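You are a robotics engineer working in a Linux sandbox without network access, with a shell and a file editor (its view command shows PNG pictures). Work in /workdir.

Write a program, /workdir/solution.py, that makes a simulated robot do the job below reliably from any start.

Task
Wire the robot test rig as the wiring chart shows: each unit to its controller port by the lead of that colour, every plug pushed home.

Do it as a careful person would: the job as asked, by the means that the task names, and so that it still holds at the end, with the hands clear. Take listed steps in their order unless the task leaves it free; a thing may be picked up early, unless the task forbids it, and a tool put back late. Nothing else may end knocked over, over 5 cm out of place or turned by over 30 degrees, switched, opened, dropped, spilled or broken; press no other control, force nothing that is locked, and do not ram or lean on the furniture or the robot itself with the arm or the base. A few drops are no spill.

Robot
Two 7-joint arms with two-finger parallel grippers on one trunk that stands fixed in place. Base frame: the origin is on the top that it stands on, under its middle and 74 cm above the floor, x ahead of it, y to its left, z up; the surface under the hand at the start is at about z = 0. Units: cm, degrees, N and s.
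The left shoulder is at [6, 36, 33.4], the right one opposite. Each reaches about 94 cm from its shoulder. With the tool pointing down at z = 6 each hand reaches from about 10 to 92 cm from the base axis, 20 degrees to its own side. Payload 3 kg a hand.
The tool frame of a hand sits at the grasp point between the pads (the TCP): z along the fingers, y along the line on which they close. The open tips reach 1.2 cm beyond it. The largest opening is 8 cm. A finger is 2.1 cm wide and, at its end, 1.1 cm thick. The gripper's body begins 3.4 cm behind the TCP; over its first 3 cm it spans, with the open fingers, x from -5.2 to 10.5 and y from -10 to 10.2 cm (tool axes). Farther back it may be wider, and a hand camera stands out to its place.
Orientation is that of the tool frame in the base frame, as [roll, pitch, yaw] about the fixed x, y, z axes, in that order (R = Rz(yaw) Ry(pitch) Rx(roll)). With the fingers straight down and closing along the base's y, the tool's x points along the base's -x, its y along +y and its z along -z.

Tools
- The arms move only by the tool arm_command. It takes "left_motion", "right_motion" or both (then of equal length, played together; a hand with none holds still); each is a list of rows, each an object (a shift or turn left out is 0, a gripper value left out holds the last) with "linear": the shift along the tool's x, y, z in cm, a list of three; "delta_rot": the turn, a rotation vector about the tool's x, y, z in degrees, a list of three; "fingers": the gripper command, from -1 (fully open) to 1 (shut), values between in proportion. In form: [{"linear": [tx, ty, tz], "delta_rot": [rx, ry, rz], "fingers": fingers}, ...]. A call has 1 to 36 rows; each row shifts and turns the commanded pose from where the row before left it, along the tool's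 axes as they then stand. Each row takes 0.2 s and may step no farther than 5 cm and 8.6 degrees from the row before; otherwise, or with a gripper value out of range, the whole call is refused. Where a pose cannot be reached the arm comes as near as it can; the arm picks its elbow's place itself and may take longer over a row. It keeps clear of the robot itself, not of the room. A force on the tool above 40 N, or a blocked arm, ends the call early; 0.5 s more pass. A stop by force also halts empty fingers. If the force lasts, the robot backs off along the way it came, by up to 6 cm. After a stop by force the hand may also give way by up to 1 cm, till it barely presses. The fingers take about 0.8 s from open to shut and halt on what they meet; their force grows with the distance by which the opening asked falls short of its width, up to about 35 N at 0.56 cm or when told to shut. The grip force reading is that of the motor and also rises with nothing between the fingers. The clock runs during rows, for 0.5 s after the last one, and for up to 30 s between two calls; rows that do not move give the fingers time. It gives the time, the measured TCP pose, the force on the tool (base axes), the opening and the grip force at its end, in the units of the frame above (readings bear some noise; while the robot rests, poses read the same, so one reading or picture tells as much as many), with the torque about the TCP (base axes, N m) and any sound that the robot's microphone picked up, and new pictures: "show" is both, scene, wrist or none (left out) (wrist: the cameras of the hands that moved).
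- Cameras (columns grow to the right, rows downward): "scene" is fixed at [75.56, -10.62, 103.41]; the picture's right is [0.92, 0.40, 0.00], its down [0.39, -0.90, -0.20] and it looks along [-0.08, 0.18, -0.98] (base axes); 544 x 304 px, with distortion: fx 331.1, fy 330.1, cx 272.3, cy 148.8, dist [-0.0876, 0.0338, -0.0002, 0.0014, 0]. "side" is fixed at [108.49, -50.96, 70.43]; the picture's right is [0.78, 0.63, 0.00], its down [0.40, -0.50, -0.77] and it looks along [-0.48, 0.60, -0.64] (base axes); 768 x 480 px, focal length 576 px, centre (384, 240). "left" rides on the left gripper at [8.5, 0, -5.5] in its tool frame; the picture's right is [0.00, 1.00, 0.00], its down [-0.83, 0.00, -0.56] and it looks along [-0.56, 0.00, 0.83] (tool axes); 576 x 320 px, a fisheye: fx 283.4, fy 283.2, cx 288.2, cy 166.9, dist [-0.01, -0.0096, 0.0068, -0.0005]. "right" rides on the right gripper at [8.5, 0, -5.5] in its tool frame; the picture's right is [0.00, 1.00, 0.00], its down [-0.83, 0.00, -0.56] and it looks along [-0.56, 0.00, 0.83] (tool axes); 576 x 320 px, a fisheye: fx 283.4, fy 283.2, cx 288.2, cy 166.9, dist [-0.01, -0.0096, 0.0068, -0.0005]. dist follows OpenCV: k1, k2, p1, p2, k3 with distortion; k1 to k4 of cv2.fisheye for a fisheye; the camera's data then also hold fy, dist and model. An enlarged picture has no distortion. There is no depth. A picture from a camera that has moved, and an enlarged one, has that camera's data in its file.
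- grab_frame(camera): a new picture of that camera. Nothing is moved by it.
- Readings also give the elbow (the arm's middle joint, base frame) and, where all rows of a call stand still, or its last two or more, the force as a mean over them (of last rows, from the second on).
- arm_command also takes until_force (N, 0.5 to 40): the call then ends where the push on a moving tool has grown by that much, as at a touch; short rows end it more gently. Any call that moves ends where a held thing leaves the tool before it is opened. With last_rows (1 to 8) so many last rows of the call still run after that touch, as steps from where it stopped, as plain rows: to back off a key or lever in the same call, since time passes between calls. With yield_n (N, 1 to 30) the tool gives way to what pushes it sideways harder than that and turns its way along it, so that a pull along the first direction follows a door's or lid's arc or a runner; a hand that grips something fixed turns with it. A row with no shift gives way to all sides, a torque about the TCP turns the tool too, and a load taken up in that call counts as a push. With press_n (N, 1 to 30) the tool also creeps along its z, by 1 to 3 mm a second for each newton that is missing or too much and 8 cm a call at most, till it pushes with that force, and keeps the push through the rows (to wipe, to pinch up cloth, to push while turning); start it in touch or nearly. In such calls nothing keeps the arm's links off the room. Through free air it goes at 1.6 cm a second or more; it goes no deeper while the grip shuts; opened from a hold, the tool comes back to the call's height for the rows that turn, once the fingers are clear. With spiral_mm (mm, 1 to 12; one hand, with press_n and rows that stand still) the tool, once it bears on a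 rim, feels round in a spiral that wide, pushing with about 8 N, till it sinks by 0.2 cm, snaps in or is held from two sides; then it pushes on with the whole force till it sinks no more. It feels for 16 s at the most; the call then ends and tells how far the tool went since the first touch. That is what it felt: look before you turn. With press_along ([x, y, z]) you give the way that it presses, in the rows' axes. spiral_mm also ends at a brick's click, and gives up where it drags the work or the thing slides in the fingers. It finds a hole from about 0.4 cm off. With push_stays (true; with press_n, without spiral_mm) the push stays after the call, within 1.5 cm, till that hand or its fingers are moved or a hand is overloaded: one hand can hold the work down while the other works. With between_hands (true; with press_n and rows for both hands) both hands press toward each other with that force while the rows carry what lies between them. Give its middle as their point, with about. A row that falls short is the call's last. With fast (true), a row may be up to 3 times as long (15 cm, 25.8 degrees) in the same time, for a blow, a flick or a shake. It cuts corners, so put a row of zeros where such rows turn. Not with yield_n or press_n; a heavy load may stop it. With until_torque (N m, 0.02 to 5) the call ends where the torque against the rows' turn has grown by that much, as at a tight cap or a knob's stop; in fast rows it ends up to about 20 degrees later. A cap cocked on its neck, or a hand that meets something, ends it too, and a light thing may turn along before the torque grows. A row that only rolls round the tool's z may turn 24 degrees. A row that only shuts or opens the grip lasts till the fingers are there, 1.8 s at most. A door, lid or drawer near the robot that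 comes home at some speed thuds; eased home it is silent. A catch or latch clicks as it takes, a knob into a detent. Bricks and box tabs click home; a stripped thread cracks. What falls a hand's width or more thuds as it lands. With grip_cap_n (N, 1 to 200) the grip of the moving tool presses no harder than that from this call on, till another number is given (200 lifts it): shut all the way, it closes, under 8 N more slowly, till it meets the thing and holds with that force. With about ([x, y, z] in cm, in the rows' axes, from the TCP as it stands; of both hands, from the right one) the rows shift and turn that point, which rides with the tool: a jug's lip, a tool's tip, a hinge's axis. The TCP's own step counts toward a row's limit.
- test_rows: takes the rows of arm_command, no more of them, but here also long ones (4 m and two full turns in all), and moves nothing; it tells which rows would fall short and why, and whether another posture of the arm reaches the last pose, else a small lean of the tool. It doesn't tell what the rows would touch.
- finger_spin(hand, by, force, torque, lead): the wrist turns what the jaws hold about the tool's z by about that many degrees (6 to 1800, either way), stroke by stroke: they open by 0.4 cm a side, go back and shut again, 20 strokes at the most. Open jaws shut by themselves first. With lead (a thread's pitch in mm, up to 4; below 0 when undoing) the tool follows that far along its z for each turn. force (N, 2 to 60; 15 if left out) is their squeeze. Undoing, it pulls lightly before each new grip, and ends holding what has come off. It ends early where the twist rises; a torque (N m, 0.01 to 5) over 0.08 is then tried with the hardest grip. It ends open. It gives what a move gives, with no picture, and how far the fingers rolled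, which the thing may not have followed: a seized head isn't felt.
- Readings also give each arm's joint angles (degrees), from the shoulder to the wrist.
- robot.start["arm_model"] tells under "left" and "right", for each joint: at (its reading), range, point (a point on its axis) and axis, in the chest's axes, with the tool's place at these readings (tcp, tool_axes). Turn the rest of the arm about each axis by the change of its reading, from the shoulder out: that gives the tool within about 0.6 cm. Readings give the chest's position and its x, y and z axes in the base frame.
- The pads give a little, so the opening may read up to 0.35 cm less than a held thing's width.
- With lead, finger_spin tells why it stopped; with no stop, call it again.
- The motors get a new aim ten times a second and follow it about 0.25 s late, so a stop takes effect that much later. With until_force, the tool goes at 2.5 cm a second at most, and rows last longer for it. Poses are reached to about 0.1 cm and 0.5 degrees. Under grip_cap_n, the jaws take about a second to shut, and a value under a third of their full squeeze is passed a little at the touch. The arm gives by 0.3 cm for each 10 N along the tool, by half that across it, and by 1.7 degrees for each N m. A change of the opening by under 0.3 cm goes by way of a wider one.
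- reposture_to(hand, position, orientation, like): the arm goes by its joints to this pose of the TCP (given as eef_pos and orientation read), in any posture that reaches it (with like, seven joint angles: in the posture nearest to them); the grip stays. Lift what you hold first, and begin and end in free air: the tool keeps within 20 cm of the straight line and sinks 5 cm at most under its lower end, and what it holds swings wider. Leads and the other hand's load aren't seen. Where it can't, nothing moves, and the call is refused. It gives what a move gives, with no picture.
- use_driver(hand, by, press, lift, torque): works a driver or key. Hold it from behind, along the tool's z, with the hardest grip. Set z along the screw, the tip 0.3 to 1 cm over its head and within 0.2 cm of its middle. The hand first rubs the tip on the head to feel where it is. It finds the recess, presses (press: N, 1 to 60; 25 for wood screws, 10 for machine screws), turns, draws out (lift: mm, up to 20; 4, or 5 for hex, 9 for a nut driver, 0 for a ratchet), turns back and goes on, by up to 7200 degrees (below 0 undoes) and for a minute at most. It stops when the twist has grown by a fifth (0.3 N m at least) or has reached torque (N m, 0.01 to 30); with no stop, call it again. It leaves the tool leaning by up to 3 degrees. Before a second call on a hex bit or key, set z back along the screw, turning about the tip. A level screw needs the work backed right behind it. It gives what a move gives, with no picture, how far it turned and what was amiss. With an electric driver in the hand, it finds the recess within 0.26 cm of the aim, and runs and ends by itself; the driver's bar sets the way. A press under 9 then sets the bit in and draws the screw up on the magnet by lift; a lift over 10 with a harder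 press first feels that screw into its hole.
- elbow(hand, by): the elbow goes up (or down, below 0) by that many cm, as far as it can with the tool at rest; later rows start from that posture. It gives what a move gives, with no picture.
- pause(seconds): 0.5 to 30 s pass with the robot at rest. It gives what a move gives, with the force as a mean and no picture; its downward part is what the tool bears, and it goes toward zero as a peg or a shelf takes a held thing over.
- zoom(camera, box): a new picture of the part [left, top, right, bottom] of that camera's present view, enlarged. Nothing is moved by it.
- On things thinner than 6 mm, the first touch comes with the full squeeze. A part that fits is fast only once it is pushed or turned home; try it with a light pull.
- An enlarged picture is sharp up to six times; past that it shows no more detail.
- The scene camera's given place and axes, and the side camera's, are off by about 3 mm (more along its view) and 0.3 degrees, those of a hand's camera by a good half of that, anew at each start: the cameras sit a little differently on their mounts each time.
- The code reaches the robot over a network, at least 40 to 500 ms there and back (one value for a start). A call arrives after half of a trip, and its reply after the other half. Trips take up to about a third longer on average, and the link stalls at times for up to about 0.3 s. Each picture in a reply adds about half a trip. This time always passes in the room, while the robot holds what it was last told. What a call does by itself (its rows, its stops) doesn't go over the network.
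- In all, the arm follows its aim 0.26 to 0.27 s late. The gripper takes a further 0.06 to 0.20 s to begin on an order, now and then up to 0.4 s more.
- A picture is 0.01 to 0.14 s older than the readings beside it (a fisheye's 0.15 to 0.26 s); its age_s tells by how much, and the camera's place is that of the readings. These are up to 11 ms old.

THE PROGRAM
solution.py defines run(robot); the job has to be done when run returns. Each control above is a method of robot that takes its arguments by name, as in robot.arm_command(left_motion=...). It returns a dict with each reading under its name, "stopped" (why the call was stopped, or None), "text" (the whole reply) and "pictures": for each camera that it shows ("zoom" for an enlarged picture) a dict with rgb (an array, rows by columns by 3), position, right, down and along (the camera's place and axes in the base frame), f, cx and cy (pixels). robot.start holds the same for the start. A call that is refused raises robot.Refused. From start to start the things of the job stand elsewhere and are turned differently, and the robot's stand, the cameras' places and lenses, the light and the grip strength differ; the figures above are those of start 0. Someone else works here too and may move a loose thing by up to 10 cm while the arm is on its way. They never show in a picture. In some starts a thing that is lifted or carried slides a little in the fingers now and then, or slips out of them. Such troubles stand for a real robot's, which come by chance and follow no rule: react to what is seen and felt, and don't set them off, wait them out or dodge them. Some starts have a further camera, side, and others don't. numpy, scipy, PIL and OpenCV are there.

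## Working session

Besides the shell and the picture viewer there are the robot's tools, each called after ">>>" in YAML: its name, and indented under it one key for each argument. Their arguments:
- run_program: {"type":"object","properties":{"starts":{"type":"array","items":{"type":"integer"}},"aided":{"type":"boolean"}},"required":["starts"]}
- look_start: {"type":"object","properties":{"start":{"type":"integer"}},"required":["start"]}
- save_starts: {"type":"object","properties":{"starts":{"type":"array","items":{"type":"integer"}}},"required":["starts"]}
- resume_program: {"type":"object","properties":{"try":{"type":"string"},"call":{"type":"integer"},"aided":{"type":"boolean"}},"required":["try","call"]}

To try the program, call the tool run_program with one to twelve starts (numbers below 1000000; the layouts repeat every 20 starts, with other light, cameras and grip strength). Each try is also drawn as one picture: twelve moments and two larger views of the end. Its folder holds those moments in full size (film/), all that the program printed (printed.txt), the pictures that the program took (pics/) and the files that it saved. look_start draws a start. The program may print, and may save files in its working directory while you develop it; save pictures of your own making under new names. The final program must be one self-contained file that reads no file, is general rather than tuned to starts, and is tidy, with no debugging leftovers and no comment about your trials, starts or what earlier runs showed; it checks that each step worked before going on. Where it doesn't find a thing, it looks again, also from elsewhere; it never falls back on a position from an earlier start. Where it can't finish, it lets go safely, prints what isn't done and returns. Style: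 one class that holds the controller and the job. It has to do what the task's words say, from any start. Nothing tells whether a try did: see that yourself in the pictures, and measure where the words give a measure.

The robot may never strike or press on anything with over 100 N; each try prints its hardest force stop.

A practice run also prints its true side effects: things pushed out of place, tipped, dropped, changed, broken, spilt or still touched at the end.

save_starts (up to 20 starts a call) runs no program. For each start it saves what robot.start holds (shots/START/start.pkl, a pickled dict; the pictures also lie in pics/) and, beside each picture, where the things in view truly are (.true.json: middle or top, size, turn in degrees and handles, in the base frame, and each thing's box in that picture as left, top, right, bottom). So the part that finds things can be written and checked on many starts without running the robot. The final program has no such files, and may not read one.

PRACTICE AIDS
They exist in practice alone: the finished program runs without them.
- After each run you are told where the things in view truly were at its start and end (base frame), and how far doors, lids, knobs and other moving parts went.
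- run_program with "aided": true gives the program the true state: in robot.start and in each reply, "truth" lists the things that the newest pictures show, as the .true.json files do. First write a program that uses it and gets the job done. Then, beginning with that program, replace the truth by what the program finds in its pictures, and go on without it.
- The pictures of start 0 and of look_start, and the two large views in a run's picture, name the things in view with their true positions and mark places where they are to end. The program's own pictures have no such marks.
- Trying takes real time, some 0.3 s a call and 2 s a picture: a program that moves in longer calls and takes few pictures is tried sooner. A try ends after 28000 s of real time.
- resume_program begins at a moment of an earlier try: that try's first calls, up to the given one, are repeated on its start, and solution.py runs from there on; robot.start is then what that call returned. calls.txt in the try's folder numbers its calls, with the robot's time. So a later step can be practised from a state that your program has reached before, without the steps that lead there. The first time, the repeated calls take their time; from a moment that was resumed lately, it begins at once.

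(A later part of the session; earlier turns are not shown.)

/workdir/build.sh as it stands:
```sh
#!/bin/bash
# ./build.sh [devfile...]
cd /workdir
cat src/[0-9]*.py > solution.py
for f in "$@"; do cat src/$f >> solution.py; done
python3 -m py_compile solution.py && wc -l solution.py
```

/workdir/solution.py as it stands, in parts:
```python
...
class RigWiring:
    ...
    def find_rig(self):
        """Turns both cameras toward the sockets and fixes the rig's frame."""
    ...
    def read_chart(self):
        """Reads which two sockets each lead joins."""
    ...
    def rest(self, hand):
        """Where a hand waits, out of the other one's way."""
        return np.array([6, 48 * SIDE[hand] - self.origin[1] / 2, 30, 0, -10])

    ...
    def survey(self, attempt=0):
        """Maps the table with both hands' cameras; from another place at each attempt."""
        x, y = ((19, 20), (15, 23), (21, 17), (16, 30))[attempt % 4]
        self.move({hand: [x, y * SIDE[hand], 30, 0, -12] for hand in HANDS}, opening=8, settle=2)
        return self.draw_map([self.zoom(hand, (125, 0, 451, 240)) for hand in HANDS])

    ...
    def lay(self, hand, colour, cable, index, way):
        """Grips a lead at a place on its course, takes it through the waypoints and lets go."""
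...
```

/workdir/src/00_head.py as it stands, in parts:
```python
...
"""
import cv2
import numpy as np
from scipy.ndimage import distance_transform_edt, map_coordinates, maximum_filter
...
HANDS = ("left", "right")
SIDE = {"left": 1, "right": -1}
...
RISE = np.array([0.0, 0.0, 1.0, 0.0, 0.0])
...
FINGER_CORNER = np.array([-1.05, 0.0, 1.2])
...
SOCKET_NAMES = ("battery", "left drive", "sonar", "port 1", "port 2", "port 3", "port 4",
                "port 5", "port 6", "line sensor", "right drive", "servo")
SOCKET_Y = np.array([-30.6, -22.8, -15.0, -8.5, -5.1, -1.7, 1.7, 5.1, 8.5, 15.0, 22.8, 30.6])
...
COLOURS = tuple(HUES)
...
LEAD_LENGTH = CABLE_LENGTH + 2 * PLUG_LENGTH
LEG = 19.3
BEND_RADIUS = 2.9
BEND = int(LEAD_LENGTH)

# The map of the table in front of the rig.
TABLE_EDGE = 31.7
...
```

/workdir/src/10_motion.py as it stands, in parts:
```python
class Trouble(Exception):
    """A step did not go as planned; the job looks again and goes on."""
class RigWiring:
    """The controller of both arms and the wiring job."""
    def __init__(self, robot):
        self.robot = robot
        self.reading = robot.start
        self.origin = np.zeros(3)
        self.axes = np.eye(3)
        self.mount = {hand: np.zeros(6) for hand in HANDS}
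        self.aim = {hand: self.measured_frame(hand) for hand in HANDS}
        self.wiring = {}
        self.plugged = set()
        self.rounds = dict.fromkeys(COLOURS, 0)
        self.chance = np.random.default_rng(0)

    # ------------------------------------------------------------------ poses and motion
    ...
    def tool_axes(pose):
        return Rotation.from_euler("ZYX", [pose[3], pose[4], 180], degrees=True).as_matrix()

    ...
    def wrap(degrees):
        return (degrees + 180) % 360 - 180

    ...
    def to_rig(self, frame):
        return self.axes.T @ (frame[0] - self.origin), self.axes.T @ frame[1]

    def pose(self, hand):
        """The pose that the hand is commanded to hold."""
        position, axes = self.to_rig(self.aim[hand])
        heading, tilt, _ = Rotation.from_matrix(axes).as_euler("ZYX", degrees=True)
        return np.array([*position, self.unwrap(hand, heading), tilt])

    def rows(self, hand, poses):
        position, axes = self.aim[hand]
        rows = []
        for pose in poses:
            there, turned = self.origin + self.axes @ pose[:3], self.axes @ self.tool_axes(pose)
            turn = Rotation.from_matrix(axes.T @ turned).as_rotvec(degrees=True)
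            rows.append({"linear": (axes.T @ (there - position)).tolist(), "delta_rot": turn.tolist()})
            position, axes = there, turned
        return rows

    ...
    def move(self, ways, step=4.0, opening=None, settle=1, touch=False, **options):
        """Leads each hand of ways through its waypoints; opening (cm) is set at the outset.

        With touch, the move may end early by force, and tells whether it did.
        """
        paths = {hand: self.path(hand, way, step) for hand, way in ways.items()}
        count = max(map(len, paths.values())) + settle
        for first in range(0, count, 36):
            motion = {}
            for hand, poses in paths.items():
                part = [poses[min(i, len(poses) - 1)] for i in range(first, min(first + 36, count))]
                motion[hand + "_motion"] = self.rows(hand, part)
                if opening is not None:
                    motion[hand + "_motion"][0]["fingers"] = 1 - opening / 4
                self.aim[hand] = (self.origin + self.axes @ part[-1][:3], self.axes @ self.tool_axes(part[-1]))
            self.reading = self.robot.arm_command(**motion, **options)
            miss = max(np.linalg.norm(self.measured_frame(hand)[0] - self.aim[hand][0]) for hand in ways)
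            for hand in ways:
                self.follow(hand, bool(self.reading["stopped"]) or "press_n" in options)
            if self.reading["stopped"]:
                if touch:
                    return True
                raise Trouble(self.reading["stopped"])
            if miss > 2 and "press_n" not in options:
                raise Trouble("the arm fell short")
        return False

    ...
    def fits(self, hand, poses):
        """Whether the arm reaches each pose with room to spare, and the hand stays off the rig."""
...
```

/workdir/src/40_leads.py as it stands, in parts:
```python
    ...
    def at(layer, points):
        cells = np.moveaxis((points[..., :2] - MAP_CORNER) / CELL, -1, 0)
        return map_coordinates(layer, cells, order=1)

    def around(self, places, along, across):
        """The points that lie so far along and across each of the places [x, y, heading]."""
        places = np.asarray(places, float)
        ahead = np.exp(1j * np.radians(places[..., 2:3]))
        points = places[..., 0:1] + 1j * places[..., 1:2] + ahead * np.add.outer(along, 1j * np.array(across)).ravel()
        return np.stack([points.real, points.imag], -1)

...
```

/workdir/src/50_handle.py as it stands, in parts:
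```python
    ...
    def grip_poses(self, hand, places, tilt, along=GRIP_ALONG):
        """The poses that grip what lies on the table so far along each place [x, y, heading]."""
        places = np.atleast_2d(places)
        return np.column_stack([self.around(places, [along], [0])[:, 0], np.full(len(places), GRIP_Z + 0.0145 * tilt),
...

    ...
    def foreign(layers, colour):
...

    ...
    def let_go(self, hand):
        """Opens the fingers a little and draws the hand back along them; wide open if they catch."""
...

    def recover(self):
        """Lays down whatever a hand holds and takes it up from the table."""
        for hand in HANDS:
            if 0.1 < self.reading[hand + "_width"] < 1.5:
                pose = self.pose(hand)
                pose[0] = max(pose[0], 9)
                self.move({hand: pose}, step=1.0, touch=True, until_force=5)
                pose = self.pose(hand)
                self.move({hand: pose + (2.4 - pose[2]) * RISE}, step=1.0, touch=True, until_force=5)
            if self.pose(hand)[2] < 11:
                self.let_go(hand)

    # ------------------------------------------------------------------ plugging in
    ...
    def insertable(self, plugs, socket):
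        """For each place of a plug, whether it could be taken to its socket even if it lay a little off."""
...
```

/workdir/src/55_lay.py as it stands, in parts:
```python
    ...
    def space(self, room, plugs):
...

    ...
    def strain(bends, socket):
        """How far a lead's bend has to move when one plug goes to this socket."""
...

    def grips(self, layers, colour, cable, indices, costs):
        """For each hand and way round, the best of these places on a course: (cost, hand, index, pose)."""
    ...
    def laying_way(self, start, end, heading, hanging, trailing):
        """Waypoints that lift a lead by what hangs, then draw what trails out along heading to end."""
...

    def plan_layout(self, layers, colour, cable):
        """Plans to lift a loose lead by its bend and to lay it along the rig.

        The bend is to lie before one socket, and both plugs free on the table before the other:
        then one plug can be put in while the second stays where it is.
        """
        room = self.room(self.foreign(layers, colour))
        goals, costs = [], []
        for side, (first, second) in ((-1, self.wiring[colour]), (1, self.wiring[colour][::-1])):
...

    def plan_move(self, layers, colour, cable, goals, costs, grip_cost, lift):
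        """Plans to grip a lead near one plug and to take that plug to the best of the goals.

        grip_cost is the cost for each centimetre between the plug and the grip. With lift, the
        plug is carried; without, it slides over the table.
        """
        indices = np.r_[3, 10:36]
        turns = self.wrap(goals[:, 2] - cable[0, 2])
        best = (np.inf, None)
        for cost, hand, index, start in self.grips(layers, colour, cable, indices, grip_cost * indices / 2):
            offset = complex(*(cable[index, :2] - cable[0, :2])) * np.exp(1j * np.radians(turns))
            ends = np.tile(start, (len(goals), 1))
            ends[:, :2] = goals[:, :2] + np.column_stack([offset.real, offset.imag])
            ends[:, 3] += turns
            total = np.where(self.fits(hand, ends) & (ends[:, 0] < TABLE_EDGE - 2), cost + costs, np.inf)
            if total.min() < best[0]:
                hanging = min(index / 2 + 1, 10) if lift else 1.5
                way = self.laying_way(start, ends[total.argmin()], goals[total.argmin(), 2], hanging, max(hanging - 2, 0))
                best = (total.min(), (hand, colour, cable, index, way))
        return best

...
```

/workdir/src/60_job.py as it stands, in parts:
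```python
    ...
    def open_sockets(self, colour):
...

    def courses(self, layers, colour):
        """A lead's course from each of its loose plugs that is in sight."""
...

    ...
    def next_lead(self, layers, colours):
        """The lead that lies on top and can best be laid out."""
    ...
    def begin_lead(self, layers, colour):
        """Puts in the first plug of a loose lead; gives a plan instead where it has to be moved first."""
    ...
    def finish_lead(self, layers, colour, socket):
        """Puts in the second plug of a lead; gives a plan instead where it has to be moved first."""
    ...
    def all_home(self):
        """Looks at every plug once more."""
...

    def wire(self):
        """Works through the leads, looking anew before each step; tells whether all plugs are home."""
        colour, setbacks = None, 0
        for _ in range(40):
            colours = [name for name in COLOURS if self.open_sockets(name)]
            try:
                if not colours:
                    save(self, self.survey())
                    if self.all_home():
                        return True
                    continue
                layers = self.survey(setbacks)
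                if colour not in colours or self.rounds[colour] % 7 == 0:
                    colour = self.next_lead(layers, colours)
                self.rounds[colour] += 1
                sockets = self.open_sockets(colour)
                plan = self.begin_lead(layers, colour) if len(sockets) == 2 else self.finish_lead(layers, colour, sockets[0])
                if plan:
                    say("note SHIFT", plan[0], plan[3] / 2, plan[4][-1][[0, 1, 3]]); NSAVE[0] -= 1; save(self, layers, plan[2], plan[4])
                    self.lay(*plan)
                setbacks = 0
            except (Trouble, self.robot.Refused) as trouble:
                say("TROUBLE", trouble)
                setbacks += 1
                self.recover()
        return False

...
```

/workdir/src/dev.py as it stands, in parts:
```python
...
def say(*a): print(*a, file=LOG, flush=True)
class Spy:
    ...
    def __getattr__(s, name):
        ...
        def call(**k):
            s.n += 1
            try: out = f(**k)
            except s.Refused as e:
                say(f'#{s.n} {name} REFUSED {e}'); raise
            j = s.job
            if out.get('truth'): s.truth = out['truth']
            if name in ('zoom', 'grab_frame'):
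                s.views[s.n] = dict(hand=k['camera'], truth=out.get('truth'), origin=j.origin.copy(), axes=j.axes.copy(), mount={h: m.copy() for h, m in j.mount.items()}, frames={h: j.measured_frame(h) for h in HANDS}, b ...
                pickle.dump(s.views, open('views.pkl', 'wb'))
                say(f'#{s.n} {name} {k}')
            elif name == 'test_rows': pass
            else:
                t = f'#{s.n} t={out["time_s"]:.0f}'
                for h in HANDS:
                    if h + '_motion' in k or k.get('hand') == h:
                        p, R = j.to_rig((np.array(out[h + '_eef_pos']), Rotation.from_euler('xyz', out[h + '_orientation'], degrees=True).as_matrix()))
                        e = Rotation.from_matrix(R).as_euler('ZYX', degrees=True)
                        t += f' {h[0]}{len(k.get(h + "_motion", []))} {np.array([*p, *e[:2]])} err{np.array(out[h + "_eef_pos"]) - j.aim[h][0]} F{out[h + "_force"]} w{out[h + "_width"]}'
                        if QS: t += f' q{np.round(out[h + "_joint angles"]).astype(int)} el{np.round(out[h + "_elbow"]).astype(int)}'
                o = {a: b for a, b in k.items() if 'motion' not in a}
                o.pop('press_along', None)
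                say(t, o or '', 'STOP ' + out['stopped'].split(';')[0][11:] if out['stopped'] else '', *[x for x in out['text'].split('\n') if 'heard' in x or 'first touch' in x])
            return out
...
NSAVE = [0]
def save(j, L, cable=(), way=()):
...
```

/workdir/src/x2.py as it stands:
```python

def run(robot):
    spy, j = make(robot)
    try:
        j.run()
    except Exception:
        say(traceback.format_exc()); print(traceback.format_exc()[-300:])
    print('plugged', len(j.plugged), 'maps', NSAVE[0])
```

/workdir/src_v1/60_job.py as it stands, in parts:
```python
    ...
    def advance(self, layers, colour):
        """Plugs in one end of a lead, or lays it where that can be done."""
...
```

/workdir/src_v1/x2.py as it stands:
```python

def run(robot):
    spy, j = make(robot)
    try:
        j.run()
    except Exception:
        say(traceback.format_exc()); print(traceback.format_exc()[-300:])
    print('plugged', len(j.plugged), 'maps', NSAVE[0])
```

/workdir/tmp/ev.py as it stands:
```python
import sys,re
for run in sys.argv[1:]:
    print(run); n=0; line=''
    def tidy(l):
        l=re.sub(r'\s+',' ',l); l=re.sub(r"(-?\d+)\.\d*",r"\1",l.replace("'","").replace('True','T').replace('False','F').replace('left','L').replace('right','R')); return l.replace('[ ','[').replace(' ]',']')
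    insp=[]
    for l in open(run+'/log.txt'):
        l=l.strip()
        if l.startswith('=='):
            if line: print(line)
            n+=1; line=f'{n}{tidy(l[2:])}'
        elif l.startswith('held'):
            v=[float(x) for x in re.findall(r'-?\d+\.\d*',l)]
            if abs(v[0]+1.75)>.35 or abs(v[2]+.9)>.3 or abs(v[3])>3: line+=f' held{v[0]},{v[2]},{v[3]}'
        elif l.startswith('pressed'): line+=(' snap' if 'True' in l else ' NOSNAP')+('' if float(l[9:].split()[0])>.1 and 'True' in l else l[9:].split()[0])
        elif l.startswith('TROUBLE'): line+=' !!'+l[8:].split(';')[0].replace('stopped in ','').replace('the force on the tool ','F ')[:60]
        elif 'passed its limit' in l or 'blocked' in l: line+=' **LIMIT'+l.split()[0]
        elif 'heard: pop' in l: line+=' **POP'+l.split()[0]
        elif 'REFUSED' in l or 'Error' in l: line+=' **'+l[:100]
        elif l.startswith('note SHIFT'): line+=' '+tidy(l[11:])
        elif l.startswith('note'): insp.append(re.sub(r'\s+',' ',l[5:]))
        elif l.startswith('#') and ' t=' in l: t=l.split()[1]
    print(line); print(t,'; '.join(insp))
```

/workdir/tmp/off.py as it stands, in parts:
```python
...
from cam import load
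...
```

View /workdir/tmp/m.jpg

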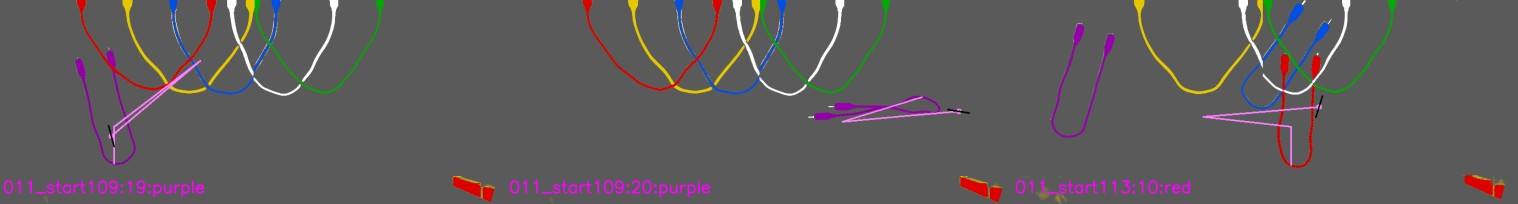

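```bash
cd /workdir && python3 - <<'E'
s=open('src/55_lay.py').read()
a=s.index('    def plan_layout(self'); b=s.index('    def plan_move(self')
new='''    def layouts(self, layers, colour):
        """Places [x, y, heading] for a lead's bend: how crowded it would lie, and how ill for its sockets.

        The bend is to lie before one socket, and both plugs free on the table before the other:
        then one plug can be put in while the second stays where it is.
        """
        room = self.room(self.foreign(layers, colour))
        parts = []
        for side, (first, second) in ((-1, self.wiring[colour]), (1, self.wiring[colour][::-1])):
            bends = np.stack(np.meshgrid(np.arange(17, 27, 1.5), np.arange(-36, 36.1, 1.5),
                                         side * np.arange(50, 96, 15.0)), -1).reshape(-1, 3)
            bends[:, :2] += self.chance.uniform(-0.7, 0.7, 2)
            crowding, misfit = np.maximum(3 - self.at(room, bends), 0), self.strain(bends, first)
            for socket, across in ((first, side * BEND_RADIUS), (second, -side * BEND_RADIUS)):
                plugs = np.column_stack([self.around(bends, [-LEG], [across])[:, 0], bends[:, 2]])
                crowding += (3 * np.maximum(4.5 - self.space(room, plugs), 0) + 0.4 * np.maximum(16 - plugs[:, 0], 0)
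                             + 5 * np.maximum(plugs[:, 0] - 25, 0))
                misfit += (15 * ~self.insertable(plugs, socket)
                           + 0.6 * np.maximum(np.hypot(plugs[:, 0], plugs[:, 1] - SOCKET_Y[first]) - 29, 0))
            parts.append((bends, crowding, misfit))
        return map(np.concatenate, zip(*parts))

    def can_lay(self, hand, bends, turn):
        """Whether a hand that is turned so far from a lead's axis can draw it out to each of the bends."""
        ends = self.grip_poses(hand, bends + [0, 0, turn], 0, 0)
        behind = np.column_stack([self.around(bends, [-1.1 * LEG], [0])[:, 0], ends[:, 2:] + [LEG + 3, 0, 0]])
        return self.fits(hand, ends) & self.fits(hand, behind)

    def plan_layout(self, layers, colour, cable):
        """Plans to lift a loose lead by its bend and to lay it along the rig.

        Where only the other hand could lay it well, the lead is laid within that hand's reach.
        """
        goals, crowding, misfit = self.layouts(layers, colour)
        costs = {}
        for hand in HANDS:
            other = self.other(hand)
            ideal = np.min(crowding + misfit, initial=np.inf,
                           where=self.can_lay(other, goals, 90) | self.can_lay(other, goals, -90))
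            shared = self.fits(other, self.grip_poses(other, goals * [1, 1, 0] + [4, 0, 90 * SIDE[other]], 0, 0))
            costs[hand] = crowding + np.minimum(misfit, np.where(shared, ideal + 10, np.inf))
        offsets = np.arange(-6, 7)
        tails = (cable[0, :2] + cable[-1, :2]) / 2 if len(cable) > 64 else cable[0, :2]
        best = (np.inf, None)
        for cost, hand, index, start in self.grips(layers, colour, cable, BEND + offsets, 0.12 * offsets ** 2):
            turn = self.wrap(start[3] - np.degrees(np.arctan2(*(cable[index, :2] - tails)[::-1])))
            turn = np.copysign(np.clip(abs(turn), 60, 120), turn)
            total = np.where(self.can_lay(hand, goals, turn), cost + costs[hand], np.inf)
            if cost < 14 and total.min() < best[0]:
                goal = goals[total.argmin()]
                end = self.grip_poses(hand, goal + [0, 0, turn], 0, 0)[0]
                best = (total.min(), (hand, colour, cable, index, self.laying_way(start, end, goal[2], LEG + 0.5, LEG)))
        return best

'''
open('src/55_lay.py','w').write(s[:a]+new+s[b:])
E
./build.sh dev.py x2.py; for r in 010_start3 010_start16 010_start19 010_start2; do python3 tmp/ev.py runs/$r | grep -n "LAY" | cut -c1-150 | head -20; done
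```

```text
1203 solution.py
2:1 white LAY [5 -15 30] [2 -10 29] 1 L 20 [19 14 2 173 0]
5:4 yellow LAY [13 -13 -13] [12 -19 -13] 3 R 17 [19 -31 2 -118 0]
7:6 yellow LAY [22 -16 -175] [19 -9 -122] 4 R 15 [21 -1 2 -95 0]
11:10 red LAY [6 9 -8] [7 6 -18] 8 R 29 [17 -29 2 -100 0]
13:12 red LAY [31 -10 169] [27 -10 164] 6 R 17 [16 -34 2 -71 0]
16:15 red LAY [25 -10 -124] [26 -19 -183] 16 L 27 [14 -17 2 80 0]
18:17 blue LAY [12 19 28] [12 15 16] 8 L 19 [17 5 2 211 0]
22:21 green LAY [7 32 -3] [7 27 -3] 1 L 20 [16 32 2 201 0]
25:24 purple LAY [9 -31 -18] [10 -25 -15] 38 R 21 [26 -25 2 -137 0]
26:25 purple LAY [10 -13 -49] [17 -6 -57] 10 L 10 [24 28 2 100 0]
29:28 red LAY [23 -1 -181] [22 -4 172] 11 R 32 [24 -27 2 -100 0]
2:1 yellow LAY [4 -19 18] [2 -14 18] 2 R 18 [15 -30 2 -61 0]
5:4 blue LAY [4 21 15] [6 15 14] 10 L 23 [20 6 2 142 0]
8:7 green LAY [19 31 -24] [16 26 -24] 5 L 27 [20 28 2 100 0]
11:10 red LAY [10 9 -22] [10 12 -48] 6 R 25 [17 -33 2 -96 0]
12:11 red LAY [18 -15 -87] [18 -25 90] 6 R 19 [20 -35 2 -158 0]
18:17 white LAY [6 -9 18] [5 -4 23] 0 L 20 [17 23 2 188 0]
22:21 purple LAY [12 -28 -23] [14 -22 -27] 49 R 20 [24 -28 2 33 0]
23:22 purple LAY [8 -16 -50] [16 -10 -50] 5 L 13 [22 30 2 100 0]
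27:26 purple LAY [23 25 -158] [24 21 -140] 5 L 16 [21 30 2 109 0]
2:1 white LAY [11 -6 21] [9 -1 20] 1 L 20 [19 18 2 188 0]
5:4 blue LAY [13 23 -0] [11 15 -4] 2 L 22 [20 11 2 152 0]
8:7 yellow LAY [14 -12 -18] [13 -18 -17] 6 L 13 [16 -4 2 100 0]
9:8 yellow LAY [21 -20 113] [17 -17 96] 3 L 18 [17 3 2 241 0]
12:11 red LAY [5 5 7] [5 11 13] 3 L 19 [19 -2 2 168 0]
15:14 green LAY [1 27 -23] [4 32 -27] 0 L 20 [16 32 2 188 0]
18:17 purple LAY [3 -28 -12] [5 -22 -13] 7 L 14 [23 32 2 100 0]
20:19 purple LAY [16 28 32] [22 19 64] 11 L 16 [16 24 2 100 0]
2:1 white LAY [9 -8 0] [9 -2 0] 3 R 20 [17 11 2 -6 0]
5:4 yellow LAY [9 -13 -32] [6 -18 -31] 1 R 21 [16 -32 2 -197 0]
8:7 green LAY [18 24 -3] [18 30 -3] 14 L 12 [21 25 2 70 0]
12:11 blue LAY [20 22 -44] [20 21 -64] 6 L 24 [21 12 2 122 0]
14:13 blue LAY [28 -6 156] [23 -10 157] 8 L 13 [16 -16 2 80 0]
17:16 blue LAY [23 10 -176] [19 0 33] 5 L 17 [22 12 2 -51 0]
19:18 red LAY [8 7 1] [8 2 3] 10 R 28 [17 -29 2 -100 0]
21:20 red LAY [22 -20 -67] [15 -38 26] 12 R 18 [16 -30 2 -61 0]
32:31 blue LAY [27 -6 152] [26 -8 -170] 11 L 12 [17 -12 2 80 0]
```

```bash
cd /workdir && python3 tmp/pm.py 011_start109:19:purple 011_start109:20:purple 011_start113:10:red 010_start3:24:purple 010_start16:21:purple 010_start19:17:purple 010_start19:7:yellow 010_start2:7:green 010_start2:14:blue 010_start3:10:red 010_start16:4:blue 010_start16:7:green 2>&1 | tail -12
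```

```text
011_start109:19:purple purple [  9.3 -26.1  11.7] [ 10.8 -31.8  14.8]  layout 18.1 ('right', 20.5) 0.6s
011_start109:20:purple purple [19.3 13.8 90. ] [21.2 10.1 92.6]  swing 31.2  layout 5.2 ('left', 20.0) 0.6s
011_start113:10:red red [ 9.9  3.6 -3.1] [10.2  9.4 -8.4]  layout 17.0 ('left', 21.0) 0.6s
010_start3:24:purple purple [  9.1 -31.2 -18.9] [ 10.8 -25.7 -15.8]  layout 16.4 ('right', 20.0) 0.7s
010_start16:21:purple purple [ 12.4 -28.  -23.9] [ 14.7 -22.8 -27.4]  layout 11.3 ('right', 20.5) 0.6s
010_start19:17:purple purple [  3.7 -28.2 -12.3] [  5.3 -22.6 -13.9]  layout 18.9 ('right', 21.0) 0.6s
010_start19:7:yellow yellow [ 13.  -18.5 -18. ] [ 14.9 -12.9 -17.8]  layout 999  pull -5.5 ('right', 17.0) 0.6s
010_start2:7:green green [18.5 24.6 -3.9] [18.9 30.4 -3.8]  layout 999  pull -1.4 ('left', 12.0) 0.6s
010_start2:14:blue blue [  20.2   -3.5 -116.2] [ 19.5   0.  -95.3]  swing 22.5  layout 11.3 ('right', 20.0) 0.6s
010_start3:10:red red [  7.7   6.9 -18.8] [ 6.7 10.  -8.8]  layout 12.3 ('left', 22.0) 0.6s
010_start16:4:blue blue [ 4.5 21.1 15.2] [ 6.1 15.5 14.9]  layout 14.5 ('left', 23.0) 0.6s
010_start16:7:green green [ 16.8  26.1 -24.2] [ 19.2  31.4 -24.4]  layout 999  pull -4.2 ('left', 15.5) 0.6s
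```

View /workdir/tmp/m.jpg

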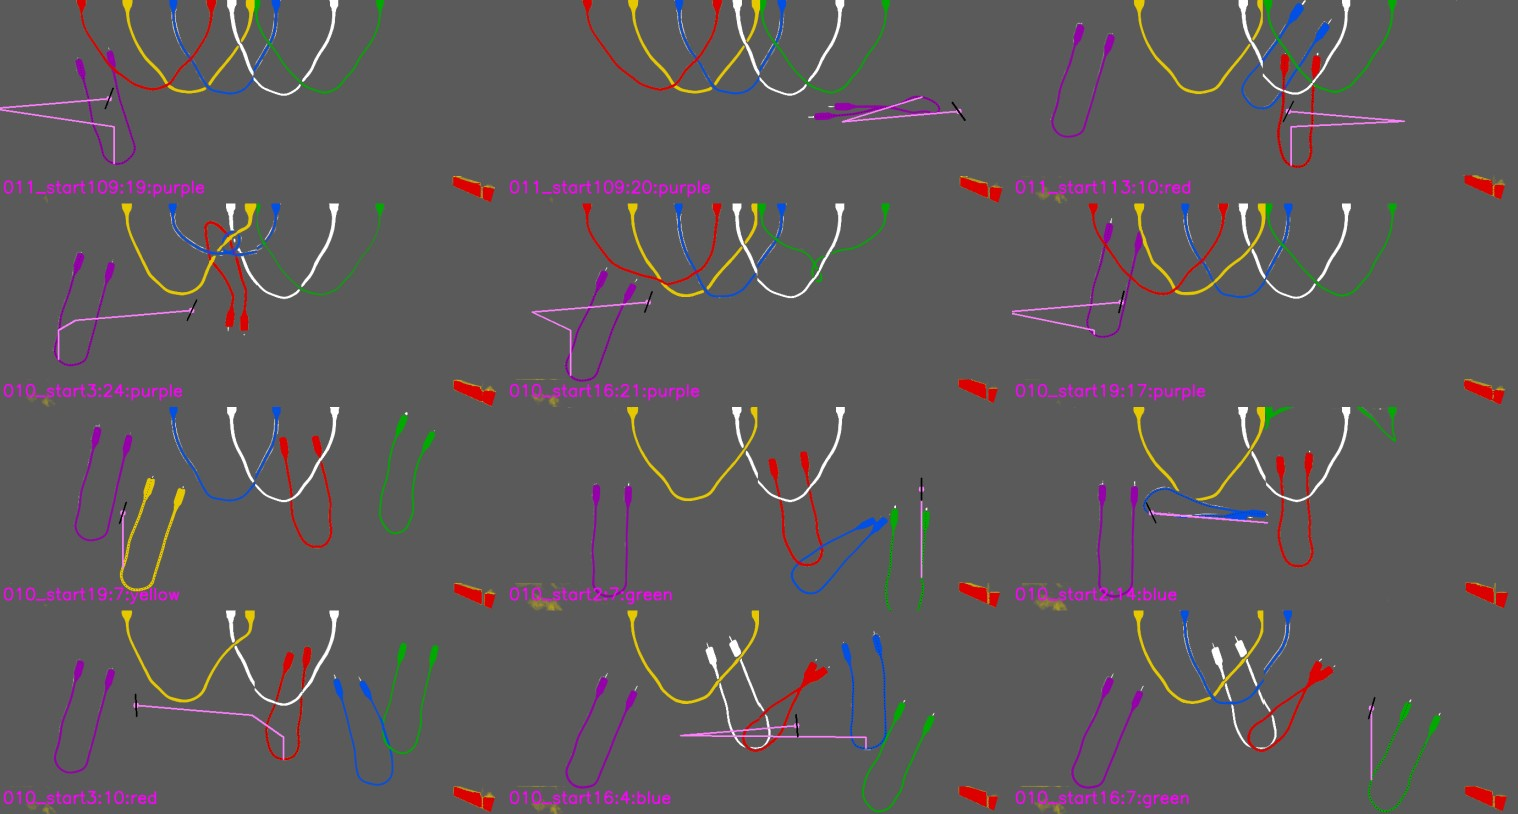

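```bash
cd /workdir && python3 - <<'E'
s=open('src/55_lay.py').read()
s=s.replace("+ 5 * np.maximum(plugs[:, 0] - 25, 0))\n                misfit","+ 5 * np.maximum(plugs[:, 0] - 25, 0) + np.maximum(abs(plugs[:, 1]) - 37, 0))\n                misfit")
s=s.replace("np.where(shared, ideal + 10, np.inf)","np.where(shared, ideal + 8 + 0.05 * misfit, np.inf)")
open('src/55_lay.py','w').write(s)
E
./build.sh dev.py x2.py; python3 tmp/pm.py 011_start109:19:purple  011_start113:10:red 010_start3:24:purple 010_start16:21:purple 010_start19:17:purple  010_start3:10:red  2>&1 | tail -12
```

```text
1203 solution.py
011_start109:19:purple purple [  9.3 -26.1  11.7] [ 10.8 -31.8  14.8]  layout 20.4 ('right', 20.5) 0.9s
011_start113:10:red red [ 9.9  3.6 -3.1] [10.2  9.4 -8.4]  layout 19.3 ('left', 21.0) 0.7s
010_start3:24:purple purple [  9.1 -31.2 -18.9] [ 10.8 -25.7 -15.8]  layout 18.5 ('right', 20.0) 0.6s
010_start16:21:purple purple [ 12.4 -28.  -23.9] [ 14.7 -22.8 -27.4]  layout 14.1 ('right', 20.5) 0.7s
010_start19:17:purple purple [  3.7 -28.2 -12.3] [  5.3 -22.6 -13.9]  layout 20.9 ('right', 21.0) 0.6s
010_start3:10:red red [  7.7   6.9 -18.8] [ 6.7 10.  -8.8]  layout 12.3 ('left', 22.0) 0.6s
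```

View /workdir/tmp/m.jpg

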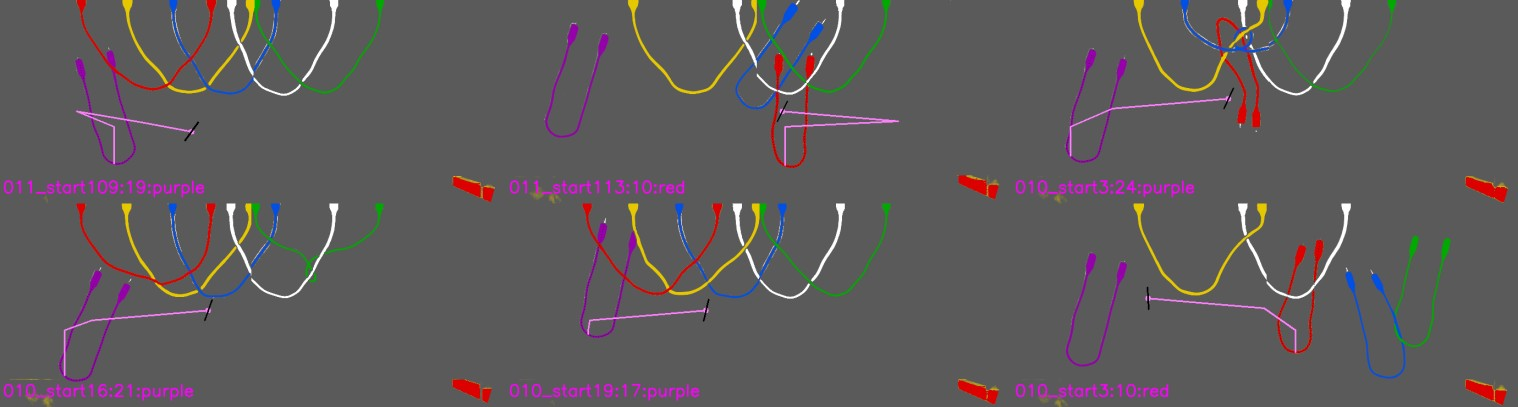

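```bash
cd /workdir && cp -r src src_v3 && python3 - <<'E'
import re
def sub(f,a,b):
    s=open(f).read(); assert a in s,(f,a); open(f,'w').write(s.replace(a,b))
for f in ('src/50_handle.py','src/60_job.py'):
    L=[l for l in open(f) if not re.match(r'\s*(say|save)\(',l)]
    open(f,'w').write(''.join(L))
sub('src/10_motion.py','''            motion = {}
            for hand, poses in paths.items():
                part = [poses[min(i, len(poses) - 1)] for i in range(first, min(first + 36, count))]
                motion[hand + "_motion"] = self.rows(hand, part)
                if opening is not None:
                    motion[hand + "_motion"][0]["fingers"] = 1 - opening / 4
                self.aim[hand] = (self.origin + self.axes @ part[-1][:3], self.axes @ self.tool_axes(part[-1]))
            self.reading = self.robot.arm_command(**motion, **options)
            miss''','''            motion, aims = {}, {}
            for hand, poses in paths.items():
                part = [poses[min(i, len(poses) - 1)] for i in range(first, min(first + 36, count))]
                motion[hand + "_motion"], aims[hand] = self.rows(hand, part), self.to_base(part[-1])
                if opening is not None:
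                    motion[hand + "_motion"][0]["fingers"] = 1 - opening / 4
            try:
                self.reading = self.robot.arm_command(**motion, **options)
            except self.robot.Refused as refusal:
                raise Trouble(f"a move was refused: {refusal}") from refusal
            self.aim.update(aims)
            miss''')
sub('src/10_motion.py','''there, turned = self.origin + self.axes @ pose[:3], self.axes @ self.tool_axes(pose)''','''there, turned = self.to_base(pose)''')
sub('src/10_motion.py','''    def pose(self, hand):''','''    def to_base(self, pose):
        return self.origin + self.axes @ pose[:3], self.axes @ self.tool_axes(pose)

    def pose(self, hand):''')
sub('src/10_motion.py','''        self.rounds = dict.fromkeys(COLOURS, 0)
''','''        self.rounds = dict.fromkeys(COLOURS, 0)
        self.lead = None
''')
s=open('src/60_job.py').read()
a=s.index('    def wire(self)')
s=s[:a]+'''    def advance(self, attempt):
        """Looks at the table anew and does the next step on one lead."""
        layers = self.survey(attempt)
        colours = [colour for colour in COLOURS if self.open_sockets(colour)]
        if self.lead not in colours or self.rounds[self.lead] % 7 == 0:
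            self.lead = self.next_lead(layers, colours)
        self.rounds[self.lead] += 1
        sockets = self.open_sockets(self.lead)
        if len(sockets) == 2:
            plan = self.begin_lead(layers, self.lead)
        else:
            plan = self.finish_lead(layers, self.lead, sockets[0])
        if plan:
            self.lay(*plan)

    def wire(self):
        """Works through the leads until all plugs are seen to be home, or the rounds are used up."""
        setbacks = 0
        for _ in range(MOST_ROUNDS):
            try:
                if len(self.plugged) < len(SOCKET_Y):
                    self.advance(setbacks)
                elif self.all_home():
                    return
                setbacks = 0
            except Trouble:
                setbacks += 1
                self.recover()

    def withdraw(self):
        """Takes both hands up and clear of the rig."""
        self.recover()
        with suppress(Trouble):
            self.move({hand: [self.pose(hand) + max(20 - self.pose(hand)[2], 0) * RISE, self.rest(hand)]
                       for hand in HANDS}, opening=8)

    def report(self):
        missing = [f"the {colour} lead's plug in {SOCKET_NAMES[socket]}"
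                   for colour in self.wiring for socket in self.open_sockets(colour)]
        print("Not done: " + ", ".join(missing) if missing else "All twelve plugs are home.")

    def run(self):
        try:
            self.find_rig()
            self.read_chart()
        except Trouble as trouble:
            print(f"Nothing is wired: {trouble}.")
            return
        try:
            self.wire()
        finally:
            self.withdraw()
            self.report()
'''
open('src/60_job.py','w').write(s)
sub('src/00_head.py','import cv2\n','from contextlib import suppress\n\nimport cv2\n')
sub('src/00_head.py','BEND = int(LEAD_LENGTH)\n','BEND = int(LEAD_LENGTH)\nMOST_ROUNDS = 70\n')
sub('src/50_handle.py','''            if 0.1 < self.reading[hand + "_width"] < 1.5:
                pose = self.pose(hand)
                pose[0] = max(pose[0], 9)
                self.move({hand: pose}, step=1.0, touch=True, until_force=5)
                pose = self.pose(hand)
                self.move({hand: pose + (2.4 - pose[2]) * RISE}, step=1.0, touch=True, until_force=5)
            if self.pose(hand)[2] < 11:
                self.let_go(hand)
''','''            with suppress(Trouble):
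                if 0.1 < self.reading[hand + "_width"] < 1.5:
                    self.set_down(hand)
            with suppress(Trouble):
                if self.pose(hand)[2] < 11:
                    self.let_go(hand)
''')
sub('src/50_handle.py','''    def recover(self):''','''    def set_down(self, hand):
        """Lowers what a hand holds to the table, away from the rig and from the table's edge."""
        pose = self.pose(hand)
        pose[0] = np.clip(pose[0], 9, 27)
        self.move({hand: pose}, step=1.0, touch=True, until_force=5)
        pose = self.pose(hand)
        self.move({hand: pose + (2.4 - pose[2]) * RISE}, step=1.0, touch=True, until_force=5)

    def recover(self):''')
open('src/70_run.py','w').write('''

def run(robot):
    RigWiring(robot).run()
''')
# dev wrappers
s=open('src/dev.py').read()
s=s.replace("""                say(t, o or '',""","""                if 'press_n' in k:
                    h = 'left' if 'left_motion' in k else 'right'
                    p, R = j.to_rig((np.array(out[h + '_eef_pos']), Rotation.from_euler('xyz', out[h + '_orientation'], degrees=True).as_matrix()))
                    say('pressed', np.round([(p + R @ FINGER_CORNER)[0], 0], 2), 'snap' in out['text'])
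                say(t, o or '',""")
s+='''
import sys
def hook(name, before=None, after=None):
    f = getattr(RigWiring, name)
    def g(self, *a, **k):
        caller = sys._getframe(1).f_code.co_name
        if before: before(self, caller, *a)
        r = f(self, *a, **k)
        if after: after(self, caller, r, *a)
        return r
    setattr(RigWiring, name, g)
LAST = {}
def _begin(j, caller, L, c, *s):
    cs = j.courses(L, c); LAST['L'] = L
    say('==', c, *(['second', s[0]] if s else []), *[x[0] for x in cs]); save(j, L, *cs[:1])
hook('begin_lead', _begin); hook('finish_lead', _begin)
for nm in ('layout', 'pull', 'swing', 'shift'):
    hook('plan_' + nm, after=lambda j, caller, r, L, c, *a, nm=nm: say('cost' if caller == 'cost' else 'note SHIFT', nm, c if caller == 'cost' else '', round(min(r[0], 999), 1)))
def _lay(j, caller, h, c, cable, i, way):
    say('note SHIFT', h, i / 2, way[-1][[0, 1, 3]]); NSAVE[0] -= 1; save(j, LAST['L'], cable, way)
hook('lay', _lay)
hook('held_plug', after=lambda j, caller, r, h: say('held', r[0], round(r[1], 1)))
hook('fit_plug', after=lambda j, caller, r, *a: LAST.update(sharp=r[2]))
hook('gap', after=lambda j, caller, r, c, s: say('note', s, c[0], r if r is None else round(r, 2), round(LAST['sharp'], 2)))
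hook('reseat', lambda j, caller, *a: say('TROUBLE reseat', *a))
hook('recover', lambda j, caller: caller == 'wire' and say('TROUBLE', sys.exc_info()[1]))
hook('all_home', lambda j, caller: save(j, j.survey()))
'''
open('src/dev.py','w').write(s)
E
./build.sh dev.py x2.py; sed -n '/def next_lead/,/def confirm/p' src/60_job.py; python3 -m pyflakes solution.py 2>&1 | head
```

```text
1265 solution.py
    def next_lead(self, layers, colours):
        """The lead that lies on top and can best be laid out."""
        def cost(colour):
            cables = self.courses(layers, colour)
            if not cables:
                return 60 + 3 * self.rounds[colour]
            cable = max(cables, key=len)
            laying = self.plan_layout(layers, colour, cable)[0] if len(self.open_sockets(colour)) == 2 else -10
            return min(laying, 30) + 12 * min(self.crossings(layers, colour, cable), 2) + 3 * self.rounds[colour]
        return min(colours, key=cost)

    def ends(self, colour, cables):
        """The two courses of a loose lead with their sockets, in the order in which they go in.

        The ends keep their sides, so that the lead is not twisted, and the plug on the side to
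        which the bend points goes first.
        """
        ends = list(zip(sorted(cables, key=lambda cable: cable[0, 2] - cable[-1, 2]), self.wiring[colour]))
        return ends[::-1] if sum(self.bearing(cable[0, 2])[1] for cable in cables) > 0 else ends

    def is_laid_out(self, colour, ends):
        """Whether a loose lead lies fit for its first plug to go in; the less is asked the longer it takes."""
        (first, socket), (second, other) = ends
        possible = (self.inserter(first[0], socket) and abs(self.wrap(first[0, 2])) < 135
                    and self.strain(self.bend(first), socket) < 2 + 2 * self.rounds[colour])
        orderly = self.inserter(second[0], other) and abs(self.wrap(first[0, 2] - second[0, 2])) < 70
        return possible and (orderly or self.rounds[colour] > 5)

    def begin_lead(self, layers, colour):
        """Puts in the first plug of a loose lead; gives a plan instead where it has to be moved first."""
        cables = self.courses(layers, colour)
        ends = self.ends(colour, cables)
        if len(ends) == 2 and self.is_laid_out(colour, ends):
            crowded = [(cable, socket) for cable, socket in ends if not self.is_clear(layers, colour, cable[0])]
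            first, socket = ends[0]
            if self.is_clear(layers, colour, first[0]) and self.plug_in(colour, first[0], socket):
                return None
            cost, plan = min((self.plan_swing(layers, colour, *end) for end in crowded or ends), key=lambda plan: plan[0])
            if cost < 16 and self.rounds[colour] % 4:
                return plan
        cables = cables or [self.stretch(layers, colour, np.zeros(2))]
        cost, plan = self.plan_layout(layers, colour, max(cables, key=len))
        if not plan:
            cost, plan = min((self.plan_pull(layers, colour, cable) for cable in cables), key=lambda plan: plan[0])
        if not plan:
            raise Trouble(f"the {colour} lead cannot be gripped")
        return plan

    def finish_lead(self, layers, colour, socket):
        """Puts in the second plug of a lead; gives a plan instead where it has to be moved first."""
        cables = self.courses(layers, colour)
        if cables and self.is_clear(layers, colour, cables[0][0]) and self.plug_in(colour, cables[0][0], socket):
            return None
        if not cables and self.confirm(colour, socket):
            return None
        anchor = np.array([0, SOCKET_Y[sum(self.wiring[colour]) - socket]])
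        cost, plan = self.plan_shift(layers, colour, cables[0] if cables else self.stretch(layers, colour, anchor), socket, anchor)
        if not plan:
            raise Trouble(f"the {colour} lead cannot be gripped")
        return plan

    def confirm(self, colour, socket):
python3.13: No module named pyflakes
```

```bash
cd /workdir && sed -i "s/^hook('all_home', lambda j, caller: save(j, j.survey()))/hook('all_home', after=lambda j, caller, r: save(j, j.survey()))/" src/dev.py && ./build.sh dev.py x2.py
```

```text
1265 solution.py
```

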